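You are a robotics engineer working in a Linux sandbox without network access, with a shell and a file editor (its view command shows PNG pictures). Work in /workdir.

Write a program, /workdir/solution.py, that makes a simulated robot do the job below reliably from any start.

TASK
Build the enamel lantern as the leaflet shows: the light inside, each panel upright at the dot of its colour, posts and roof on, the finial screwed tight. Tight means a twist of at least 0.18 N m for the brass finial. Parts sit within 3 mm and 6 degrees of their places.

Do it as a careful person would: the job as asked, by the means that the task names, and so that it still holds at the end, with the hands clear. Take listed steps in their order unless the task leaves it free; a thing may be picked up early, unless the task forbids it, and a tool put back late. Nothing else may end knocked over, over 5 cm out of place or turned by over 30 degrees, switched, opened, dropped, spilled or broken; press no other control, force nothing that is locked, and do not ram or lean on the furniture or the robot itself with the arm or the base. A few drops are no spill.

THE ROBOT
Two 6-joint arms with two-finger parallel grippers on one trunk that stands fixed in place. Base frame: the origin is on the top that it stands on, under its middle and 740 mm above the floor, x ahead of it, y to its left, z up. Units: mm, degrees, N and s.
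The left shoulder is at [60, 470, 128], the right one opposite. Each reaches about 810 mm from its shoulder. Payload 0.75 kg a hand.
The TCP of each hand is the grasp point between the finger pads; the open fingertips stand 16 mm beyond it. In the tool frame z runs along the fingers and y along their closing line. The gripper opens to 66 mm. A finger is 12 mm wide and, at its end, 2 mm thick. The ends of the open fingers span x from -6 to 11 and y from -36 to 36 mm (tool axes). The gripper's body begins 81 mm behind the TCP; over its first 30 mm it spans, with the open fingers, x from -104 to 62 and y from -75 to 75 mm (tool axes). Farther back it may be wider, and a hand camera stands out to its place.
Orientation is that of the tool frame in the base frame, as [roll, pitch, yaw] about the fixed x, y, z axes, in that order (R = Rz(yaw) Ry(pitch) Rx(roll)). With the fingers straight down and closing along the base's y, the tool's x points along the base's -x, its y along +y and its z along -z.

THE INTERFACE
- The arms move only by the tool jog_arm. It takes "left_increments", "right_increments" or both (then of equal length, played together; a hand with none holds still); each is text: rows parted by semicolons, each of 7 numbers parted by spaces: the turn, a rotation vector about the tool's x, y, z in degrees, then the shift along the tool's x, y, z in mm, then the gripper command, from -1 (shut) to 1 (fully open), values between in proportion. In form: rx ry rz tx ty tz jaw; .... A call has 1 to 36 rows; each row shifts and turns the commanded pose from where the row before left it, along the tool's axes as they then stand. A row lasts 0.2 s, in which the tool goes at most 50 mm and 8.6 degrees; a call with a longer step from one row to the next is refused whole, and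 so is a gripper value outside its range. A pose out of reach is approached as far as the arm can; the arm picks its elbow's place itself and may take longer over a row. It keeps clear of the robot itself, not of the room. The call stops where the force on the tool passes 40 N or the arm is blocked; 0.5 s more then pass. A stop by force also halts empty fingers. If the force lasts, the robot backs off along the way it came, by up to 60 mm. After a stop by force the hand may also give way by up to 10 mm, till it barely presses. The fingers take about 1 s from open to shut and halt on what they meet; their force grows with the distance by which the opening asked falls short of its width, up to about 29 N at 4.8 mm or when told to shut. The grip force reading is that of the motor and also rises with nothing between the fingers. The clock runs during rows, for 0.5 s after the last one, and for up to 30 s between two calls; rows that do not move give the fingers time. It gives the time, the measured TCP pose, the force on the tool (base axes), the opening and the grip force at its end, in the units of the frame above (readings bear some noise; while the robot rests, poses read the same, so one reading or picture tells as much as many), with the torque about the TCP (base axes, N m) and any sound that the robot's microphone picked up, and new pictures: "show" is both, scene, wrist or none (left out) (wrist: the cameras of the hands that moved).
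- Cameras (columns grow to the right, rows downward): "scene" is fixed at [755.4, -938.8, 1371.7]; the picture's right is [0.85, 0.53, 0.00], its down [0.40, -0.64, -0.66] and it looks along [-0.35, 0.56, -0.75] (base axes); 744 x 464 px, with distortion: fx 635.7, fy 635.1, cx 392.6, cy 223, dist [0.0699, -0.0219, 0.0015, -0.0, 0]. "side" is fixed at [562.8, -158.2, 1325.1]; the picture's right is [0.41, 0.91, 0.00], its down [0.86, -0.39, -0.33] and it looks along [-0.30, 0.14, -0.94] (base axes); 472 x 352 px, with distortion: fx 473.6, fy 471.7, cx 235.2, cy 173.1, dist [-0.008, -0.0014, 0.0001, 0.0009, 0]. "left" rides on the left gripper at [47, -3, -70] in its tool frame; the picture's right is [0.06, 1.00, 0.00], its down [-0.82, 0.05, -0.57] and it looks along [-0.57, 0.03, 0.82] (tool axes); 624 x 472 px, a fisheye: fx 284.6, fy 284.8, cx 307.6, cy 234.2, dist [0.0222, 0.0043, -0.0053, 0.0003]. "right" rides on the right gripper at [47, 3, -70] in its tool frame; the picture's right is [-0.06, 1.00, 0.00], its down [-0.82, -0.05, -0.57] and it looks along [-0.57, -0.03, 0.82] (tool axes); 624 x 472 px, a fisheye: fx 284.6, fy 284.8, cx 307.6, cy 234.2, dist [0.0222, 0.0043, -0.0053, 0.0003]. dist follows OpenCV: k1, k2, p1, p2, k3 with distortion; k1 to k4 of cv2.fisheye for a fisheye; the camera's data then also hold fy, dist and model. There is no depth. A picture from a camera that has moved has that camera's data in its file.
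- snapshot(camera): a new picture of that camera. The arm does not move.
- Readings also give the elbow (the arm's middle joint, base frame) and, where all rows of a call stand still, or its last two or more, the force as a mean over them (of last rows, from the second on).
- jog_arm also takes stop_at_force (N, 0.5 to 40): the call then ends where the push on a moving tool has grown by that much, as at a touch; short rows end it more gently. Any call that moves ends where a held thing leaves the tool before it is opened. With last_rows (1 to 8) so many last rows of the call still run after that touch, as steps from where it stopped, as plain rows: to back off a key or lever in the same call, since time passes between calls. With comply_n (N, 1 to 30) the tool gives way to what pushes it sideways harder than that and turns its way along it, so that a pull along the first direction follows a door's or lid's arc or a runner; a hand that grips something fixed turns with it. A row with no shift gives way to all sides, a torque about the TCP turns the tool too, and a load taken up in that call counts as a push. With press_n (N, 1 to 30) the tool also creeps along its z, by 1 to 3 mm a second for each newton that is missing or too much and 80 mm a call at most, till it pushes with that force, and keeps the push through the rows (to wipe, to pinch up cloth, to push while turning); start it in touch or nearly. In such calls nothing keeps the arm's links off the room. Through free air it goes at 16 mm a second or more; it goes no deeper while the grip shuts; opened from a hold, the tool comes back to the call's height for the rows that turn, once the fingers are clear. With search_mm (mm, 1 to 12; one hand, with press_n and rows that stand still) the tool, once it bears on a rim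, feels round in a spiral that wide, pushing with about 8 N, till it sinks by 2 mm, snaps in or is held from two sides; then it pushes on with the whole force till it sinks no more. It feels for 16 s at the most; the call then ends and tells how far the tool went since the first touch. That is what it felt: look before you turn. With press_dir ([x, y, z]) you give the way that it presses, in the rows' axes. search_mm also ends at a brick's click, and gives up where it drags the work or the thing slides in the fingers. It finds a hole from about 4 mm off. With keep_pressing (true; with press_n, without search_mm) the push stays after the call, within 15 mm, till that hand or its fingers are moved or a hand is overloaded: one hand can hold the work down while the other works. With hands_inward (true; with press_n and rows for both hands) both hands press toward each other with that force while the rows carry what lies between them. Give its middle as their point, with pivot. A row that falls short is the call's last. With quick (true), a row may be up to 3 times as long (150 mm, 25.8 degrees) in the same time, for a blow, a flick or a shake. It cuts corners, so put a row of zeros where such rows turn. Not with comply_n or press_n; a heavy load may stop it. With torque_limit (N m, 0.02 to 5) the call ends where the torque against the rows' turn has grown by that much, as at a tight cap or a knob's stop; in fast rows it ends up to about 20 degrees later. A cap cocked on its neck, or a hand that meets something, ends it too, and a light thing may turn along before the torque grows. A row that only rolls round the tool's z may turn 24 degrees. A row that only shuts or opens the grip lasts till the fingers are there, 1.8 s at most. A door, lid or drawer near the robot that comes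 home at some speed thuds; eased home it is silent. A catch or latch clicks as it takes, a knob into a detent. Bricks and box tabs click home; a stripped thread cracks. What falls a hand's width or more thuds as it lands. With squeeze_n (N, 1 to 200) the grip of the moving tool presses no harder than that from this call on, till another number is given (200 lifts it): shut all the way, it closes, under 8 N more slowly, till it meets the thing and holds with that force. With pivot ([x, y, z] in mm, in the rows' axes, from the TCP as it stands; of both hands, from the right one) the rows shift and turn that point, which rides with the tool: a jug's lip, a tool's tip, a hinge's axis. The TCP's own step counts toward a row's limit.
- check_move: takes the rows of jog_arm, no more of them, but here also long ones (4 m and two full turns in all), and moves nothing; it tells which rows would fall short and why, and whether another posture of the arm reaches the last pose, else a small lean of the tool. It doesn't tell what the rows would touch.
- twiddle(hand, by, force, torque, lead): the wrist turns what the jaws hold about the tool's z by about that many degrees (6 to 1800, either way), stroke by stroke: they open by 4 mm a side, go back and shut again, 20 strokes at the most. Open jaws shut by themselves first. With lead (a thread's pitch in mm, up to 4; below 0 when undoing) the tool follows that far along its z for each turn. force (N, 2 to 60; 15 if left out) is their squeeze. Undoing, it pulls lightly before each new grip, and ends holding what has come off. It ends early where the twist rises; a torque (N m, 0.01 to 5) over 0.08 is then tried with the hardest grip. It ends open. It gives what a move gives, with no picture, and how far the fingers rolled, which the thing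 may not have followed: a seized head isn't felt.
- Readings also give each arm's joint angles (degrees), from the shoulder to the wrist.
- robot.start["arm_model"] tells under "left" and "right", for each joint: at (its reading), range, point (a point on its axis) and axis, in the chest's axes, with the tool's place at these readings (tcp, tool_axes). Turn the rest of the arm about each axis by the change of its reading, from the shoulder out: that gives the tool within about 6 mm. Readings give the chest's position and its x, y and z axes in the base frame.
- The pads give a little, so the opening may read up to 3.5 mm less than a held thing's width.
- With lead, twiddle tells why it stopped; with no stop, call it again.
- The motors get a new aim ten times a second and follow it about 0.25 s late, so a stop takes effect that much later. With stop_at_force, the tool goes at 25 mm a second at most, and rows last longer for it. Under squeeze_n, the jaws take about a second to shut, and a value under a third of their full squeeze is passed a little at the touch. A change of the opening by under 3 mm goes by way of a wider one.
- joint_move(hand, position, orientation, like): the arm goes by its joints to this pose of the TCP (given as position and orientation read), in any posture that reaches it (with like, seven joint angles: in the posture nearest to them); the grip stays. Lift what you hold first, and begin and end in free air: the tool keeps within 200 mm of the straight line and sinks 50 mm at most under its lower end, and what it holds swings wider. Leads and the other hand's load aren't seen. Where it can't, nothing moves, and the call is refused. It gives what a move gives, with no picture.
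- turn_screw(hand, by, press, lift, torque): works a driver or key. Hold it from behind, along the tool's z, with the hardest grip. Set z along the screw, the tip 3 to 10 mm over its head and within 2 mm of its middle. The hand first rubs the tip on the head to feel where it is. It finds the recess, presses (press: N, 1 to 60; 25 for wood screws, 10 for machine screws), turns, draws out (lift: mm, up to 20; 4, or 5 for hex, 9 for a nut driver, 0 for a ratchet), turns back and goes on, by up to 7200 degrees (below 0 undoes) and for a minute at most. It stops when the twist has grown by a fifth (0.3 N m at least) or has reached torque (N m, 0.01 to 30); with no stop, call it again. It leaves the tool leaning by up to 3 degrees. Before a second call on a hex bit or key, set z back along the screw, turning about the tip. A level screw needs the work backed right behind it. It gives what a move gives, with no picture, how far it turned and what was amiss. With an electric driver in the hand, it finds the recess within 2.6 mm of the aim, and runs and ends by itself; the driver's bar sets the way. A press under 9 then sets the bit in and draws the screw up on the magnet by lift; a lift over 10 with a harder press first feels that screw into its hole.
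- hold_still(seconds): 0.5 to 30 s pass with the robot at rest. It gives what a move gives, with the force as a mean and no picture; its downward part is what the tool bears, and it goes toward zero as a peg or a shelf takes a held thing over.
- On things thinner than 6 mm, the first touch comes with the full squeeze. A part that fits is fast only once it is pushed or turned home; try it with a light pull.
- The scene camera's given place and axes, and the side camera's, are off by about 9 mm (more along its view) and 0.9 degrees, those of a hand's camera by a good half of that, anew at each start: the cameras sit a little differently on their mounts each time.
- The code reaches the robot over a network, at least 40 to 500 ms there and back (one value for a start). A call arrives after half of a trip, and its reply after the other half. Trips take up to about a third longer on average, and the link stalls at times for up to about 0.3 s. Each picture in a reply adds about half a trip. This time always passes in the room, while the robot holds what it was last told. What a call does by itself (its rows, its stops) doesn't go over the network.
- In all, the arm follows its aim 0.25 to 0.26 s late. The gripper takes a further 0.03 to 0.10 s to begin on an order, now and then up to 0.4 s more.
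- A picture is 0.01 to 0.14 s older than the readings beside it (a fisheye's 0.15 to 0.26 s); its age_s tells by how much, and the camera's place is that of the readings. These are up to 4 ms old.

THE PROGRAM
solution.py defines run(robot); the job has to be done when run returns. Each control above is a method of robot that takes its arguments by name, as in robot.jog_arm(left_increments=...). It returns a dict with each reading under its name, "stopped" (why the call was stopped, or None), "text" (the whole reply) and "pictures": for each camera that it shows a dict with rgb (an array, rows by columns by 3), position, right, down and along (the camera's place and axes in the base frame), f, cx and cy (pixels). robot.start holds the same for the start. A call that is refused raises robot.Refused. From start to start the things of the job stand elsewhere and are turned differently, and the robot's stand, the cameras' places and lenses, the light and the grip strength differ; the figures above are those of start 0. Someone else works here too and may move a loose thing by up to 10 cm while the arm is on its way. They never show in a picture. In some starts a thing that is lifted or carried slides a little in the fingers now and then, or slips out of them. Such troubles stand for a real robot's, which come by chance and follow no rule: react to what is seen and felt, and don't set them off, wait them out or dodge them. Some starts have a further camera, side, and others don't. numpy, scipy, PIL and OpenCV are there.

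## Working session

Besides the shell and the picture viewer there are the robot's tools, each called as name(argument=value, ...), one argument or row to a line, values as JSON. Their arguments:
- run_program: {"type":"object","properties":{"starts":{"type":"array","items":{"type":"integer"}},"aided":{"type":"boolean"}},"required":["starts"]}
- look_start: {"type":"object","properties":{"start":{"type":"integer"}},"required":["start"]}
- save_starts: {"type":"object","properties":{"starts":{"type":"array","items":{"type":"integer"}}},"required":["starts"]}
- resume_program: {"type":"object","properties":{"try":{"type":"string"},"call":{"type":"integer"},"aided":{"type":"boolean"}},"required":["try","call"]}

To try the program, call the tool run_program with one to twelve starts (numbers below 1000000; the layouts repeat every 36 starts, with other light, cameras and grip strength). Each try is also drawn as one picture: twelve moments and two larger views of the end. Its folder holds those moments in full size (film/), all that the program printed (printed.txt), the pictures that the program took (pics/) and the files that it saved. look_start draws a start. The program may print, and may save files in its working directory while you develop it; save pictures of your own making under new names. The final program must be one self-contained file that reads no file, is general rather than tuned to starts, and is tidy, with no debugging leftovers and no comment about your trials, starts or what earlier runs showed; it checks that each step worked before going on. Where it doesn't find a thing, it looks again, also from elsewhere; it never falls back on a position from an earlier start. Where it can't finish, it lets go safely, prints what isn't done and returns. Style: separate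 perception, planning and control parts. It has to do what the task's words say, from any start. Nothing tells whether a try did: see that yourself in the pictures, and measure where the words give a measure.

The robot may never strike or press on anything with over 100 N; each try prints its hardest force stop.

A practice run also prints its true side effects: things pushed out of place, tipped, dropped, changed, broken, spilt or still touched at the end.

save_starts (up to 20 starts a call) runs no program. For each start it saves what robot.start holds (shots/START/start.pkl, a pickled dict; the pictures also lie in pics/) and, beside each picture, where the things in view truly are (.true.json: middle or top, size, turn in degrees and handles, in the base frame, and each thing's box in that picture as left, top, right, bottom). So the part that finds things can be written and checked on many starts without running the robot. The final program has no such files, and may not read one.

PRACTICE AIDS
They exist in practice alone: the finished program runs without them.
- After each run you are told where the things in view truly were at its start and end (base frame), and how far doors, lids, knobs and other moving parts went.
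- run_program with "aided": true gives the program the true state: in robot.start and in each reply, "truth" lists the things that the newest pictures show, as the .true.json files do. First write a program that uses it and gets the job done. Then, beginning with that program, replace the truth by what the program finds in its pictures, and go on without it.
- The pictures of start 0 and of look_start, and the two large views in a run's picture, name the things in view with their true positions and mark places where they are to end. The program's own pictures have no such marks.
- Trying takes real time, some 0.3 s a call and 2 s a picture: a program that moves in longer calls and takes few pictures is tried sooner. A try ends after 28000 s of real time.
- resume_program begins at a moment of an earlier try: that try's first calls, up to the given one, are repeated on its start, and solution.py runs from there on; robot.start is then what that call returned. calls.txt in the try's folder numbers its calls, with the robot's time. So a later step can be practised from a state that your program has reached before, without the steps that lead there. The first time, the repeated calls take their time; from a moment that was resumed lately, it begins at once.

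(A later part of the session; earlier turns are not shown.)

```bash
            router, hand.joints, np.array([x, -245.0 * hand.arm.sign, 50]), 330, 3, leans=(-20, 0, 20))])

    def glimpse_base(self):
        """Finds the bare base roughly: the view that shows it, and its pose there."""
        for target in np.array([(230, 0, 20), (170, 60, 20), (280, -60, 20), (170, -60, 20), (280, 60, 20)], float):
            view, = self.look_round(target, 330, 1, leans=(0, 15))
            fit = spot_base(view, target, 150)
            if fit:
                return view, fit.pose
        raise Trouble("the base is nowhere to be seen")

    def sight_base(self, side):
        """Looks at the bare base from several sides, which also shows where the camera sits on the
        hand.  Returns the views that show the base, each with its fit."""
        hand = self.use(side)
        first, pose = self.glimpse_base()
        options = [first.joints] + look_options(hand.router(self.world), np.r_[pose[:2, 3], 20], 325)
        views = [first] + self.visit(spread_out(options, np.array(options) * [3, 1, 1, 1.5, 1, 0.5], 6)[1:])
        if not calibrate_mount(hand.arm, views):
            raise Trouble(f"the {side} camera does not show its fingers clearly")
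        found = [(view, fit) for view in views if (fit := spot_base(view, pose[:3, 3], 70))]
        if len(found) < 4:
            raise Trouble(f"the {side} camera does not show the base clearly")
        return found

    def calibrate(self):
        """Finds the errors of both arms, the base and its dots, and takes the first overviews."""
        found = []
        for side in self.hands:
            found += self.sight_base(side)
            self.look_over(side)
        views, fits = zip(*found)
        arms = [hand.arm for hand in self.hands.values()]
        pose, errors = calibrate_arms(arms, views, fits)
        log('cal', errors, twist(pose))
        if any(np.median([error for error, view in zip(errors, views) if view.arm is arm]) > 5 for arm in arms):
            raise Trouble("the views of the base do not agree")
        self.world.set_base(pose)
        self.world.dots = deal_colours(self.dot_shares(views))
        for view in itertools.chain(*self.overviews.values()):
            view.refresh()

    def dot_shares(self, views):
        pose = self.world.base_pose
        blockers = [BASE.rod.moved(pose), *self.world.thing_solids()]
        return np.array([colour_shares(carry(pose, BASE.dot(k)), Z, views, blockers) for k in range(6)])

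    def seek(self, part, count, side, stances):
        """The poses of so many parts that are not yet accounted for.  Looks on this side first, and
        takes more overviews, from other places, where those at hand do not do."""
        poses, sides = [], sorted(self.hands, key=lambda other: other != side)
        for xs, side in itertools.product(((110, 240), (170, 290)), sides):
            if xs != (110, 240) or side not in self.overviews:
                self.look_over(side, xs)
            known = self.world.solids() + [solid.moved(pose) for pose in poses for solid in part.solids]
            poses += find_parts(part, count - len(poses), self.overviews[side], stances, *self.HALVES[side], known)
            if len(poses) == count:
                return poses
        raise Trouble(f"a {part.name} is nowhere to be seen")

    def take_stock(self):
        world = self.world
        world.things = []
        for part, count, side in self.KIT:
            world.things += [Thing(part, pose) for pose in self.seek(part, count, side, part.stances)]
        views, panels = [*itertools.chain(*self.overviews.values())], world.loose(ANY_PANEL)
        shares = [colour_shares(carry(panel.pose, panel.part.enamel), panel.pose[:3, 0], views, world.solids(panel))
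                  for panel in panels]
        for panel, colour in zip(panels, deal_colours(shares)):
            panel.part = PANELS[colour]
        world.clutter = [thing.part.holder.moved(thing.pose) for thing in world.things if thing.part.holder]
        world.spots = plain_spots(views, world.solids())
        log('stock', world.dots, *[f"\n   {t} {t.middle} {t.pose[:3, 2]}" for t in world.things])

    def nearer_side(self, point):
        return min(self.hands, key=lambda side: norm(self.hands[side].arm.shoulder - point) + 60 * (side != self.hand.side))

    def inspect(self, thing, span):
        """Looks from near by and from three sides for a thing that may lie any way round."""
        part, middle = thing.part, thing.middle
        self.use(self.nearer_side(middle))
        views = self.look_round(middle, 145 + 2 * part.solids[0].half.max(), 3, leans=(-25, 0, 20), rolls=(-25, 0, 25))
        pose = find_stance(part, middle, span, views, self.world.solids(thing))
        if pose is not None:
            thing.pose, thing.lost = pose, False
        log('inspect', thing, pose is not None, thing.middle, thing.pose[:3, 2])

    def locate(self, thing):
        """Finds a thing near where it was last seen, else anywhere on the table."""
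        thing.lost = True
        self.inspect(thing, 45)
        if thing.lost:
            self.overviews = {}
            part = thing.part
            thing.pose, = self.seek(part, 1, self.nearer_side(thing.middle), part.stances + part.fallen)
            self.inspect(thing, 30)
        if thing.lost:
            raise Trouble(f"the {thing} cannot be made out")

    def see_base(self, view):
        """Finds the base anew, so that it is known as this hand sees it here; tells if it did."""
        world = self.world
        fit = fit_edges(BASE, world.base_pose, [view], [0.4, 0.4, 1, 3, 3, 2], (9, *WIDE), world.thing_solids())
        note('base', view, BASE, fit.pose)
        log('  base', fit.share, fit.support, twist(inv(world.base_pose) @ fit.pose))
        found = fit.share > 0.5 and fit.support > 25
        if found:
            world.set_base(fit.pose)
        return found

    def see_roof(self, view, roof):
        """The fitted roof's pose in this view, or None."""
        fit = fit_edges(ROOF, roof.pose, [view], [0.5, 0.5, 2, 3, 3, 2], (9, *WIDE), self.world.thing_solids(roof))
        note('roof', view, ROOF, fit.pose)
        log('  roof', fit.share, fit.support, twist(inv(roof.pose) @ fit.pose))
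        return fit.pose if fit.share > 0.5 and fit.support > 25 else None

    def follow_roof(self, roof, pose):
        """Moves the lantern to where its roof is seen; the roof may have turned on it."""
        self.world.set_base(shifted(self.world.base_pose, pose[:3, 3] - roof.pose[:3, 3]))
        self.world.set_seat(roof, pose)

    def see_lantern(self, view):
        """Finds the lantern anew from above: by its base, or by its roof once that is on."""
        for roof in self.world.fitted(Roof):
            pose = self.see_roof(view, roof)
            if pose is None:
                raise Trouble("the lantern is not where it was")
            return self.follow_roof(roof, pose)
        if not self.see_base(view):
            raise Trouble("the base is not where it was")

    def find_lantern(self):
        """Finds the lantern again where it may have been pushed."""
        world, roofs = self.world, self.world.fitted(Roof)
        shape, pose = (ROOF, roofs[0].pose) if roofs else (BASE, world.base_pose)
        riders = [] if roofs else [solid for thing in world.fitted() for solid in thing.solids]
        for distance in (300, 350):
            views = self.look_round(pose[:3, 3] + 40 * Z, distance, 2, leans=(-30, -15, 0))
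            for view in reversed(views):
                found = find_pushed(shape, pose, view, riders)
                log('find lantern', None if found is None else twist(inv(pose) @ found))
                if found is not None:
                    world.set_base(found @ inv(pose) @ world.base_pose)
                    return None if roofs else self.turn_by_dots(views)
        raise Trouble("the base is nowhere to be seen")

    def turn_by_dots(self, views):
        """Gives the base, which looks the same every 60 degrees, the turn that its dots show."""
        world, shares = self.world, self.dot_shares(views)
        columns = [ENAMELS.index(colour) for colour in world.dots]
        sixths = max(range(-2, 4), key=lambda k: np.roll(shares, -k, 0)[range(6), columns].sum() - 0.3 * abs(k))
        world.set_base(world.base_pose @ spun(60 * sixths))

    def audit(self):
        """Looks the lantern over and returns the panels that lean.  Parts that are gone count as lost."""
        world, roofs = self.world, self.world.fitted(Roof)
        middle, views = carry(world.base_pose, 85 * Z), []
        if roofs:
            for side in sorted(self.hands, key=lambda side: side != self.hand.side):
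                self.use(side)
                views += self.look_round(middle, 240, 3, leans=(0, 12), rolls=(-10, 0, 10))
        else:
            views = self.look_round(middle, 250, 3, leans=(-35, -20), rolls=(-10, 0, 10))
        panels, posts = world.fitted(Panel), world.fitted(Post)
        leans, reds, seats = np.zeros((len(panels), len(LEANS))), np.zeros((len(posts), 2)), []
        for view in views:
            if self.see_base(view):
                leans += [lean_scores(panel.part, panel.pose, view, world.solids(panel)) for panel in panels]
                reds += np.reshape([presence(POST, post.pose, view, world.solids(post)) for post in posts], (-1, 2))
                seats += [inv(world.base_pose) @ pose for roof in roofs if (pose := self.see_roof(view, roof)) is not None]
        log('leans', [(int(bearing(p.pose[:3, 3] - world.base_pose[:3, 3]) % 360), float(LEANS[s.argmax()] * np.sign(p.seat[:3, 0] @ p.seat[:3, 3])), round(float(s.max()), 1)) for p, s in zip(panels, leans)], 'reds', reds.T, 'roof', [twist(s) for s in seats])
        if not leans.any():
            raise Trouble("the base is not where it was")
        for roof in roofs if seats else ():
            roof.seat = roof.seat @ motion(np.median([twist(inv(roof.seat) @ seat) for seat in seats], 0))
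            world.set_base(world.base_pose)
        gone = [post for post, (red, shown) in zip(posts, reds) if shown > 0.5 and red < 0.25 * shown]
        gone += [panel for panel, scores in zip(panels, leans) if scores.max() < 0.6 and not roofs]
        for thing in gone:
            thing.seat, thing.lost = None, True
        if gone:
            raise Trouble(f"a {gone[0]} is gone from the lantern")
        return [panel for panel, scores in zip(panels, leans) if abs(LEANS[scores.argmax()]) > (2.5 if roofs else 1.4)]
E
cat > src/80_fitting.py <<'E'


class Fitter:
    """Moves parts with the hand that is at work: into its fingers, and from there to the table or to their seats."""
    # Where a part is aimed, about its seat, till it goes in.
    PROBES = [0 * X, 0 * X, *(r * heading(a + 30 * r) for r in (1.8, 3.6) for a in (0, 180, 60, 240, 120, 300))]

    def __init__(self, surveyor):
        self.surveyor, self.world = surveyor, surveyor.world
        self.seat, self.spin = None, np.eye(4)  # where the load is to go, and its turn about its axis there

    @property
    def hand(self):
        return self.surveyor.hand

    def arrive(self, pose):
        return self.hand.arrive(self.hand.router(self.world), pose)

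    def sight(self, thing, view):
        """Finds a thing anew from above, just before it is taken."""
        part = thing.part
        if thing.pose[2, 2] > 0.99:
            spread, pivot = np.minimum(part.slop, (2, 2, 5, 4, 4, 2)), None
        else:
            spread, pivot = (1.5, 1.5, 3, 4, 4, 1.5), frame(position=thing.middle)
        seen = track(part, thing.pose, view, spread, pivot, self.world.solids(thing))
        note('pick', view, part, seen.pose)
        log('pick', thing, seen.colours, seen.outline, twist(inv(thing.pose) @ seen.pose))
        if min(seen.colours, seen.outline) < 0.25:
            thing.seat, thing.lost = None, True
            raise Trouble(f"the {thing} is not where it was")
        thing.pose = seen.pose

    def pick(self, thing, hold):
        """Takes the thing by this hold and lifts it."""
        hand, part = self.hand, thing.part
        hand.asked_opening = min(part.width + 14, FULL_OPENING)
        self.sight(thing, self.arrive(way_down(thing.pose @ hold)[0]))
        for _ in range(4):
            hand.run_in(way_down(thing.pose @ hold))
            miss = inv(thing.pose @ hold) @ hand.pose
            log('  at grasp', twist(miss))
            if norm(miss[:3, 3] / part.leeway) < 1:
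                break
        hand.set_opening(0)
        hand.thing, hand.held = thing, squared(part, inv(hand.pose) @ thing.pose)
        if not hand.loaded:
            hand.set_opening(part.width + 14)
            raise Trouble(f"the {thing} is not in the fingers")
        if thing.seat is None:
            thing.home, height = thing.pose, RUN_UP
        else:
            thing.seat, height = None, part.entry + part.run_up
        self.see_load(hand.rise(height, look=True))

    def see_load(self, view):
        """Finds how the load lies in the hand."""
        hand, thing, part = self.hand, self.hand.thing, self.hand.thing.part
        if not hand.loaded:
            raise Trouble(f"the {thing} is not in the fingers")
        pads, blockers = view.tool @ frame(position=PAD), self.world.solids(thing)
        seen = track(part, view.tool @ hand.held, view, part.give, pads, blockers)
        if seen.outline < part.clear_outline:
            slid = track(part, view.tool @ hand.held, view, np.maximum(part.give, (0, 5, 0, 5, 0, 7)), pads, blockers)
            log('  wider', seen.colours, seen.outline, slid.colours, slid.outline, twist(inv(seen.pose) @ slid.pose))
            seen = slid if slid.outline > seen.outline + 0.15 else seen
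        note('held', view, part, seen.pose)
        log('  held', hand.opening, seen.colours, seen.outline, (inv(view.tool) @ seen.pose)[:3, 3], twist(inv(view.tool @ hand.held) @ seen.pose)[[0, 1, 5]])
        if max(seen.colours, seen.outline) < 0.15:
            raise Trouble(f"the {thing} does not lie in the hand as it should")
        hand.held, thing.pose = inv(view.tool) @ seen.pose, seen.pose

    def plan_way(self, way):
        hand = self.hand
        spin = plan_delivery(hand.arm, self.world, hand.thing, hand.held, hand.joints, way, self.spin)
        if spin is None:
            raise Trouble(f"the {hand.thing} cannot be brought there as it is held")
        self.spin = spin

    def set_down(self, place):
        """Stands the load at a place on the table, or on the tray if there is one."""
        hand, thing = self.hand, self.hand.thing

        def above(height):
            return shifted(place, height * Z) @ self.spin @ inv(hand.held)

        self.plan_way(way_down(place, RUN_UP + TRAY_TOP))
        self.see_load(self.arrive(above(RUN_UP + TRAY_TOP)))
        for _ in range(4 if thing.part.holder else 1):
            hand.run_in([above(RUN_UP + 2 * TRAY_TOP), above(RUN_UP)])
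            if norm((hand.pose - above(0))[:2, 3]) < 0.8:
                break
        for level in (TRAY_TOP, 0) if place[2, 3] == 0 else (0,):
            hand.slide([above(level - 5)], 2.5, touching=True)
            rest = (hand.pose @ hand.held)[:3, 3]
            log('  set down', level, rest)
            if rest[2] - place[2, 3] > level - 2:
                break
        hand.set_opening(thing.part.width + 14)
        thing.pose, hand.thing = frame((place @ self.spin)[:3, :3], rest), None
        hand.rise(RUN_UP)

    def over_seat(self, offset):
        """The tool's pose that puts the load at this offset from its seat."""
        return self.world.base_pose @ self.seat @ frame(position=offset) @ self.spin @ inv(self.hand.held)

    def offset(self):
        """How far the load is from its seat."""
        return (inv(self.world.base_pose @ self.seat) @ self.hand.pose @ self.hand.held)[:3, 3]

    def see_both(self, view):
        """Finds the load and the lantern in one view, unless the load hides it."""
        self.see_load(view)
        if self.hand.thing.part is not ROOF:
            self.surveyor.see_lantern(view)
        log('   seen', self.offset())

    def take_aim(self, aim):
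        """Runs in toward the seat till the load hovers over this point of it.  A part that has to
        pass between others tries that out beside them first."""
        part = self.hand.thing.part
        for count, aside in enumerate([part.aside / 2] * bool(part.aside) + [0] * 7):
            offsets = [pose[:3, 3] for pose in way_in(part, frame(position=aim + aside * X))[:3]]
            self.see_both(self.hand.run_in([self.over_seat(offset) for offset in offsets], look=True))
            if not aside and norm((self.offset() - offsets[-1]) * [1, 1, 0.3]) < 0.7 + 0.15 * count:
                return
        raise Trouble(f"the {self.hand.thing} cannot be aimed at its place")

    def lead_in(self, seat):
        """Carries the load to its seat in the base and starts it in."""
        hand, part = self.hand, self.hand.thing.part
        self.seat, way = seat, way_in(part, self.world.base_pose @ seat)
        self.plan_way(way)
        log(' insert', hand.thing, hand.side, hand.reach(self.over_seat((0, 0, 0))), angle_between(hand.held[:3, 2], -Z))
        self.see_both(hand.travel(hand.router(self.world), hand.reach(way[0] @ self.spin @ inv(hand.held)), look=True))
        for aim in self.PROBES:
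            self.take_aim(aim)
            hand.slide([shifted(hand.pose, (part.entry - 8 - self.offset()[2]) * Z)], 2.5, touching=True)
            log('   tried', self.offset(), hand.reply[hand.side + '_force'])
            if self.offset()[2] < part.entry - part.bite:
                return
            hand.slide([shifted(hand.arm.pose(hand.aim), 18 * Z)], 4, touching=True)
        raise Trouble(f"the {hand.thing} does not go in")

    def put_home(self):
        """Lowers the load that is started in, lets go of it and checks that it sits there."""
        hand, world, thing, part = self.hand, self.world, self.hand.thing, self.hand.thing.part
        x, y, _ = self.offset()
        self.see_both(hand.slide([self.over_seat((x / 2, y / 2, part.release))], 4, touching=True, look=True))
        log('   home', self.offset(), hand.reply[hand.side + '_force'])
        if self.offset()[2] > max(part.release, 0) + part.short:
            hand.rise(part.entry + part.run_up - self.offset()[2])
            raise Trouble(f"the {thing} does not go all the way in")
        hand.set_opening(part.width + 5)
        world.set_seat(thing, world.base_pose @ self.seat @ self.spin)
        hand.thing = None
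        view = hand.rise(part.run_up, look=True)
        if part is not ROOF:
            self.surveyor.see_lantern(view)
        seen = track(part, thing.pose, view, [2, 4, 2, 1, 1, 4], thing.pose, world.thing_solids(thing))
        note('done', view, part, seen.pose)
        log('  RELEASED', seen.colours, seen.outline, twist(inv(thing.pose) @ seen.pose))
        if max(seen.colours, seen.outline) < 0.15 or seen.pose[2, 3] - thing.pose[2, 3] > 6:
            thing.seat, thing.lost = None, True
            raise Trouble(f"the {thing} does not sit in its place")

    def straighten(self, panel, hold):
        """Brings a leaning panel upright between the fingers, which stop just short of gripping it."""
        hand = self.hand
        hand.asked_opening = STRADDLE
        self.surveyor.see_lantern(self.arrive(way_down(panel.pose @ hold)[0]))
        hand.run_in(way_down(panel.pose @ hold))
        for gap in (8, 11.5, 15, 24):
            hand.set_opening(gap + 10 * abs(hold[2, 1]))
        hand.rise(RUN_UP)

    def back_off(self):
        """Gets the hand clear after a mishap; a load that has left the fingers counts as lost."""
        hand = self.hand
        if hand.thing is not None and not hand.loaded:
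            hand.thing.lost, hand.thing = True, None
        elif hand.thing is None and hand.asked_opening == 0:
            hand.set_opening(hand.opening + 8)
        if hand.router(self.world).clearance(hand.joints) < TRANSIT_MARGIN or any(t.lost for t in self.world.things):
            hand.rise(2 * RUN_UP)


class Screwer:
    """Turns the finial, which sits on the start of its thread, down and tight."""
    SEATED = ROOF.SEAT + ROOF.height + 3.5  # below this height the finial may be on the roof
    TIGHT, ENOUGH = 0.27, 0.21  # the twist aimed at, and the least that is accepted, in N m

    def __init__(self, surveyor, finial):
        self.surveyor, self.world, self.hand, self.finial = surveyor, surveyor.world, surveyor.hand, finial
        self.first, self.last = wrist_range(self.hand.arm, self.grip())
        self.frictions = []  # the wrist's own, felt while it turns back

    def grip(self):
        """The tool's pose on the finial with the hand turned as it is."""
        yaw = bearing(-self.hand.arm.pose(self.hand.aim)[:3, 0])
        return shifted(spun(yaw), self.finial.pose[:3, 3]) @ FINIAL.grips[0]

    def regrip(self):
        """Opens, turns back and grips the finial anew; returns where it lies in the tool frame."""
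        hand, finial = self.hand, self.finial
        hand.set_opening(FINIAL.width + 20)
        angle = self.first - hand.wrist
        hand.roll(angle, 20)
        if angle < -8:
            self.frictions.append(-hand.twisting)
        turned = self.grip()[:3, :3]
        for _ in range(6):
            view = hand.run_in(way_down(frame(turned, finial.pose[:3, 3] - turned @ inv(FINIAL.grips[0])[:3, 3]), 12),
                               look=True)
            self.surveyor.see_lantern(view)
            seen = track(FINIAL, finial.pose, view, (0.2, 0.2, 0.2, 2, 2, 1))
            place = (inv(view.tool) @ seen.pose)[:3, 3]
            note('screw', view, FINIAL, seen.pose)
            log('  regrip', seen.outline, place, (inv(self.world.base_pose) @ seen.pose)[:3, 3])
            if seen.outline < 0.35:
                raise Trouble("the finial is not where it was")
            self.world.set_seat(finial, seen.pose)
            if norm((place - inv(FINIAL.grips[0])[:3, 3]) / (1.5, 1.5, 1.7)) < 1:
                hand.set_opening(0)
                if abs(hand.opening - FINIAL.width + 1) > 2:
                    raise Trouble("the finial is not in the fingers")
                return place * [1, 0, 1]
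        raise Trouble("the fingers do not get round the finial")

    def run_down(self):
        """Turns stroke by stroke till the finial meets the roof."""
        hand, finial = self.hand, self.finial
        stroke = self.last - self.first
        lead = FINIAL.PITCH * stroke / 360
        for _ in range(int(12 / lead)):
            about = self.regrip()
            push = 3 * (finial.seat[2, 3] > FINIAL.THREAD_START - 1.5)
            try:
                hand.roll(self.last - hand.wrist, 8, about, lead + push, torque_limit=0.13)
                self.world.set_seat(finial, shifted(finial.pose, -lead * Z))
                log('  stroke', hand.twisting, finial.seat[2, 3])
            except Stop as stop:
                if "torque" not in str(stop):
                    raise
                if finial.seat[2, 3] < self.SEATED:
                    return
        raise Trouble("the finial does not go down its thread")

    def tighten(self):
        """Turns in small steps and feels the twist after each; returns the most that it held twice running."""
        hand, best = self.hand, 0
        for _ in range(4):
            about, twists = self.regrip(), [0]
            friction = np.clip(np.median(self.frictions or [0.15]), 0.06, 0.2)
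            for _ in range(10):
                hand.roll(5, 2, about)
                twists.append(hand.twisting - friction)
                best = max(best, np.mean(twists[-2:]))
                log('  twist', twists[-1], friction, hand.opening, hand.reply.get('heard'))
                if best >= self.TIGHT:
                    return best
        return best

    def screw(self):
        self.run_down()
        reached = self.tighten()
        self.hand.set_opening(FINIAL.width + 20)
        self.hand.rise(2 * FINIAL.run_up)
        if reached < self.ENOUGH:
            raise Trouble(f"the finial takes a twist of only {reached:.2f} N m")
        return reached
E
cat > src/90_job.py <<'E'


# ----------------------------------------------------------------------------------------------
# The job
# ----------------------------------------------------------------------------------------------

class Job:
    """Does what is to be done next by the state of the world, so that it goes on from any mishap."""
    MISHAPS_IN_A_ROW, MISHAPS = 5, 20

    def __init__(self, robot):
        self.hands = {side: Hand(robot, side) for side in ("right", "left")}
        self.arms = {side: hand.arm for side, hand in self.hands.items()}
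        for hand in self.hands.values():
            calibrate_mount(hand.arm, [hand.view()])
        self.world = World()
        self.surveyor = Surveyor(self.hands, self.world)
        self.fitter = Fitter(self.surveyor)
        self.steps, self.twist, self.checked = None, None, False
        self.mishaps = 0  # since the last step that worked

    def fetch(self, part, way):
        """Gets a part of this kind into a hand that can lead it along the way."""
        world, surveyor, fitter = self.world, self.surveyor, self.fitter
        if part in (LIGHT, FINIAL) and world.loose(part)[0].home is None:
            surveyor.locate(world.loose(part)[0])
        for _ in range(3):
            plan = plan_fetch(self.arms.values(), world, world.loose(part), way)
            surveyor.use(plan.side)
            if part is ROOF and plan.way is way:
                surveyor.see_lantern(fitter.arrive(way[2] @ plan.spin @ plan.hold))
            fitter.pick(plan.thing, plan.hold)
            fitter.spin = plan.spin
            if plan.way is way:
                return
            log('staging', plan.side, plan.way[-1][:3, 3], angle_between(plan.hold[:3, 2], -Z))
            fitter.set_down(plan.way[-1])
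        raise Trouble(f"the {part.name} cannot be brought to its place")

    def install(self, part, seat):
        if self.surveyor.hand.thing is None:
            if part is ROOF or part is POST and not self.world.fitted(Post):
                self.set_upright()
            self.fetch(part, way_in(part, self.world.base_pose @ seat))
        self.fitter.lead_in(seat)
        self.fitter.put_home()

    def set_upright(self):
        """Straightens the panels that lean in their slots, till none does."""
        for _ in range(7):
            leaning = self.surveyor.audit()
            if not leaning:
                return
            for panel in leaning:
                plans = {side: plan_straddle(arm, self.world, panel) for side, arm in self.arms.items()}
                side = min(plans, key=lambda side: plans[side][0] + 3 * (side != self.surveyor.hand.side))
                if plans[side][1] is None:
                    raise Trouble(f"the fingers do not get at a {panel} that leans")
                self.surveyor.use(side)
                self.fitter.straighten(panel, plans[side][1])
        raise Trouble("a panel does not stay upright")

    def fault(self):
        """Looks the roofed lantern over and tells what is wrong with it, if anything."""
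        leaning, (roof,) = self.surveyor.audit(), self.world.fitted(Roof)
        if leaning:
            return f"a {leaning[0]} leans under the roof"
        if norm(roof.seat[:3, 3] - ROOF.SEAT * Z) > 3 or abs(wrapped(bearing(roof.seat[:3, 0]), 60)) > 6:
            return "the roof does not sit in its place"
        return None

    def check_roof(self):
        """Takes the roof off again if anything is wrong under it."""
        fault = self.fault()
        if fault:
            roof, = self.world.fitted(Roof)
            way = way_down(roof.home, RUN_UP + TRAY_TOP)
            plan = plan_transfer(self.arms.values(), self.world, [roof], way, ROOF.grips, 2)
            if plan is not None:
                self.surveyor.use(plan.side)
                self.fitter.pick(roof, plan.hold)
            raise Trouble(fault)
        self.checked = True

    def screw(self):
        """Screws the finial tight with the hand that is over it, else with one that reaches it."""
        finial, = self.world.fitted(Finial)
        way = way_down(finial.pose, FINIAL.run_up)
        if norm((self.surveyor.hand.pose - way[0] @ FINIAL.grips[0])[:3, 3]) > 15:
            holds = [(cost, side, hold) for side, arm in self.arms.items() for cost, hold in ranked_holds(
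                Router(arm, self.world.obstacles(finial), FINIAL.width + 20), FINIAL, way, FINIAL.grips[0], 0)]
            if not holds:
                raise Trouble("no hand reaches the finial")
            _, side, hold = min(holds, key=lambda option: option[0])
            self.surveyor.use(side).asked_opening = FULL_OPENING
            self.surveyor.see_lantern(self.fitter.arrive(way[0] @ hold))
        self.twist = Screwer(self.surveyor, finial).screw()

    def recover(self):
        """Gets clear after a mishap and finds out where things are now."""
        world, surveyor, hand = self.world, self.surveyor, self.surveyor.hand
        self.fitter.back_off()
        if hand.thing is not None and (self.mishaps > 2 or hand.thing.part is ROOF):
            self.fitter.set_down(hand.thing.home)
        surveyor.find_lantern()
        for thing in [thing for thing in world.things if thing.lost]:
            surveyor.locate(thing)
            for part, seat in self.steps:
                off = inv(world.base_pose @ seat) @ thing.pose
                if part is thing.part and world.is_open(part, seat) and norm(off[:3, 3]) < 4 and off[2, 2] > 0.98:
                    thing.seat = nearest_turn(seat, seat @ off, part.turns[1])

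    def open_steps(self):
        return [(part, seat) for part, seat in self.steps if self.world.is_open(part, seat)]

    def advance(self):
        """Does the next step."""
        if self.steps is None:
            self.surveyor.calibrate()
            self.surveyor.take_stock()
            self.steps = leaflet_steps(self.world, self.arms)
            return
        mark(self)
        if self.mishaps:
            self.recover()
        if self.world.fitted(Roof) and not self.checked:
            self.check_roof()
        elif self.open_steps():
            self.install(*self.open_steps()[0])
        else:
            self.screw()

    def build(self):
        """Builds the lantern; raises Trouble when the mishaps get too many."""
        spare = self.MISHAPS
        while self.twist is None:
            try:
                self.advance()
                self.mishaps = 0
            except Trouble as trouble:
                log('MISHAP', trouble)
                self.mishaps, spare = self.mishaps + 1, spare - 1
                if self.mishaps >= self.MISHAPS_IN_A_ROW or not spare:
                    raise
                print(f"Trying again: {trouble}.")
        mark(self)
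        fault = self.fault()
        if fault:
            raise Trouble(fault)

    def clear_away(self):
        """Puts back what is still in the hand and takes the hand out of the way."""
        hand = self.surveyor.hand
        if self.steps is not None:
            self.fitter.back_off()
        if hand.thing is not None:
            self.fitter.set_down(hand.thing.home)
        self.surveyor.park()

    def left_undone(self):
        if self.steps is None:
            return ["all of it"]
        return [f"fitting a {part.name}" for part, _ in self.open_steps()] + ["tightening the finial"] * (not self.twist)


def run(robot):
    job = Job(robot)
    try:
        job.build()
        print(f"The lantern is built; its finial took a twist of {job.twist:.2f} N m.")
    except Trouble as trouble:
        print(f"The lantern is not finished: {trouble}.  Not done: {', '.join(job.left_undone()) or 'mending that'}.")
    try:
        job.clear_away()
    except Trouble as trouble:
        print(f"The hand could not be taken clear: {trouble}.")
E
python3 - <<'E'
import sys; sys.path.insert(0,'/workdir/dev')
from ed import *
sub('src/60_control.py','''    def set_opening(self''','''    def spread(self):
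        """Lets empty fingers open fully with the next move, which clears the camera's view."""
        if self.thing is None:
            self.asked_opening = FULL_OPENING

    def set_opening(self''')
F='src/35_parts.py'
sub(F,'''    release = -2.0  # the height above its seat to which it is led
''','''    release, short = -2.0, 4.5  # the height above its seat to which it is led, and how far short it may stop
''')
sub(F,'''    picture = None

''','''    clear_outline = 0.3  # with less than this score for its outline, a load may have slid
    holder, picture = None, None

''')
sub(F,'''    entry, aside, release = Base.PIN_TOP - Base.RAIL_TOP, 14.0, 12.0
''','''    entry, aside, release = Base.PIN_TOP - Base.RAIL_TOP, 14.0, 12.0
    holder = Solid.cylinder(4, -10, 24)
''')
sub(F,'''    slop = (0.2, 1, 5, 4, 4, 1.5)
''','''    slop = (0.2, 1, 5, 4, 4, 1.5)
    holder = Solid.box((-10, -22, -10), (10, 22, 15))
''')
H='dev/hooks.py'
sub(H,"busy=job.busy, spots=w.spots, loads={k: (w.things.index(f.thing), f.held) for k, f in job.fitters.items() if f.thing})","busy=job.surveyor.hand.side, spots=w.spots, loads={k: (w.things.index(f.thing), f.held) for k, f in job.hands.items() if f.thing},\n              job=(job.twist, job.checked, job.mishaps, job.fitter.spin), steps=[(p.name, s) for p, s in job.steps])")
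sub(H,"job.fitters[k].thing, job.fitters[k].held =","job.hands[k].thing, job.hands[k].held =")
sub(H,"job.busy = st.get('busy');","job.surveyor.hand = job.hands[st.get('busy') or 'right'];")
sub(H,"RESUME = None\ndef resumed(job): job.build()","""    job.steps = [(_PARTS[n], s) for n, s in st['steps']] if 'steps' in st else leaflet_steps(w, job.arms)
    if 'job' in st: job.twist, job.checked, job.mishaps, job.fitter.spin = st['job']
RESUME = None
def resumed(job): job.build(); log('twist', job.twist); job.clear_away()""")
E
python3 build.py; cd dev; cat > t52.py <<'E'
from lay import *
import sys
cv2.setNumThreads(1)
def park(a): return a.joints(frame(tool_rotation(60*a.sign),(300,-430*a.sign,260)))
for n in map(int,sys.argv[1:]):
    w,A=layout(n);out=[];t0=time.time();at={s:park(a) for s,a in A.items()}
    w.clutter+=[POST.holder.moved(t.pose) for t in w.loose(POST)]
    def go(s,r,q,tag):
        if q is None or not r.route(at[s],q): out.append(f'NOROUTE-{tag}')
        if q is not None: at[s]=q
    def views(tag,s,*a,**k):
        r=Router(A[s],w.obstacles(),66);V=viewpoints(r,at[s],*a,**k)
        if len(V)<a[2]: out.append(f'FEW-{tag}-{s}')
        for q in V: go(s,r,q,tag)
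        return V
    try:
      for part,seat in leaflet_steps(w,A):
        way=way_in(part,w.base_pose@seat)
        if part is ROOF or part is POST and not w.fitted(Post):
            for s in A: views('audit',s,carry(w.base_pose,85*Z),250,3,leans=(-35,-20),rolls=(-10,0,10))
            for p in w.fitted(Panel):
                if all(plan_straddle(a,w,p)[1] is None for a in A.values()): out.append('NOSTRADDLE')
        if part in (LIGHT,FINIAL):
            t=w.loose(part)[0];views('insp','right',t.middle,185,3,leans=(-25,0,20),rolls=(-25,0,25))
        if part is FINIAL:
            for s in A: views('sides',s,carry(w.base_pose,85*Z),240,3,leans=(0,12),rolls=(-10,0,10))
        for k in range(3):
            p=plan_fetch(A.values(),w,w.loose(part),way);a=A[p.side];t=p.thing
            out.append(part.name[:2]+p.side[0].upper()+str(round(angle_between(p.hold[:3,2],-Z)))+('' if p.way is way else '*'))
            go(p.side,Router(a,w.obstacles(),part.width+14),a.joints(way_down(t.pose@p.hold)[0]),'pick')
            t.pose=p.way[-1]@p.spin;at[p.side]=a.joints(shifted(t.pose@p.hold,part.run_up*Z),-3)
            if at[p.side] is None: out.append('NORISE');at[p.side]=a.joints(t.pose@p.hold)
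            if p.way is way: w.set_seat(t,w.base_pose@seat@p.spin);break
      out.append(str(wrist_range(a,t.pose@p.hold)))
      for s in A: go(s,Router(A[s],w.obstacles(),46),park(A[s]),'park')
    except Trouble as e: out.append(f'TROUBLE {e}')
    print(n,round(time.time()-t0),' '.join(out),flush=True)
E
(python3 t52.py $(seq 0 2 35) > o1.txt 2>&1 & python3 t52.py $(seq 1 2 35) > o2.txt 2>&1; wait); cat o1.txt o2.txt | sort -n
```

```text
2324 lines
                                                                                          ^^^^^^
                                                                                          ^^^^^^
        ~~~~~~^^^
        ~~~~~~^^^
    w,A=layout(n);out=[];t0=time.time();at={s:park(a) for s,a in A.items()}
    w,A=layout(n);out=[];t0=time.time();at={s:park(a) for s,a in A.items()}
    w.things.append(Thing(PANELS[cols.pop()],shifted(spun(0),(x,y,10))));w.clutter.append(HOLDER.moved(w.things[-1].pose))
    w.things.append(Thing(PANELS[cols.pop()],shifted(spun(0),(x,y,10))));w.clutter.append(HOLDER.moved(w.things[-1].pose))
  File "/workdir/dev/lay.py", line 18, in layout
  File "/workdir/dev/lay.py", line 18, in layout
  File "/workdir/dev/t52.py", line 6, in <module>
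  File "/workdir/dev/t52.py", line 6, in <module>
NameError: name 'HOLDER' is not defined. Did you mean: 'GOLDEN'?
NameError: name 'HOLDER' is not defined. Did you mean: 'GOLDEN'?
Traceback (most recent call last):
Traceback (most recent call last):
```

```bash
cd /workdir; ls; wc -l src/*.py; ls dev; ls runs 2>/dev/null | tail -5
```

```text
build.py
dev
pics
runs
shots
solution.py
src
start0
summ.py
summ2.py
   156 src/10_geometry.py
   114 src/20_robot.py
   122 src/30_kit.py
   250 src/35_parts.py
   506 src/40_perception.py
   375 src/50_planning.py
   161 src/60_control.py
   223 src/70_survey.py
   271 src/80_fitting.py
   176 src/90_job.py
  2354 total
V.npy
__pycache__
crop.py
d16.pkl
ed.py
edge0.py
fits7.pkl
hooks.py
kin0.py
lay.py
ld.py
lg.sh
lib0.py
mount.pkl
mounts7.pkl
nv.py
o1.txt
o2.txt
old_job.py
shapes0.py
sheet.py
sol.py
spots.npy
src_0
st.py
t1.py
t10.py
t11.py
t12.py
t13.py
t14.py
t15.py
t16.py
t17.py
t18.py
t2.py
t20.py
t21.py
t22.py
t23.py
t24.py
t25.py
t26.py
t27.py
t28.py
t29.py
t3.py
t30.py
t31.py
t32.py
t33.py
t34.py
t35.py
t36.py
t37.py
t38.py
t4.py
t40.py
t41.py
t42.py
t43.py
t44.py
t45.py
t46.py
t47.py
t48.py
t5.py
t50.py
t51.py
t52.py
t6.py
t7.py
t8.py
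t9.py
tex_blue.npy
tex_teal.npy
tex_yellow.npy
v0.py
x1.py
x2.py
x3.py
x4.py
x5.py
024_start6
025_start6
026_start6
027_start6
028_start6
```

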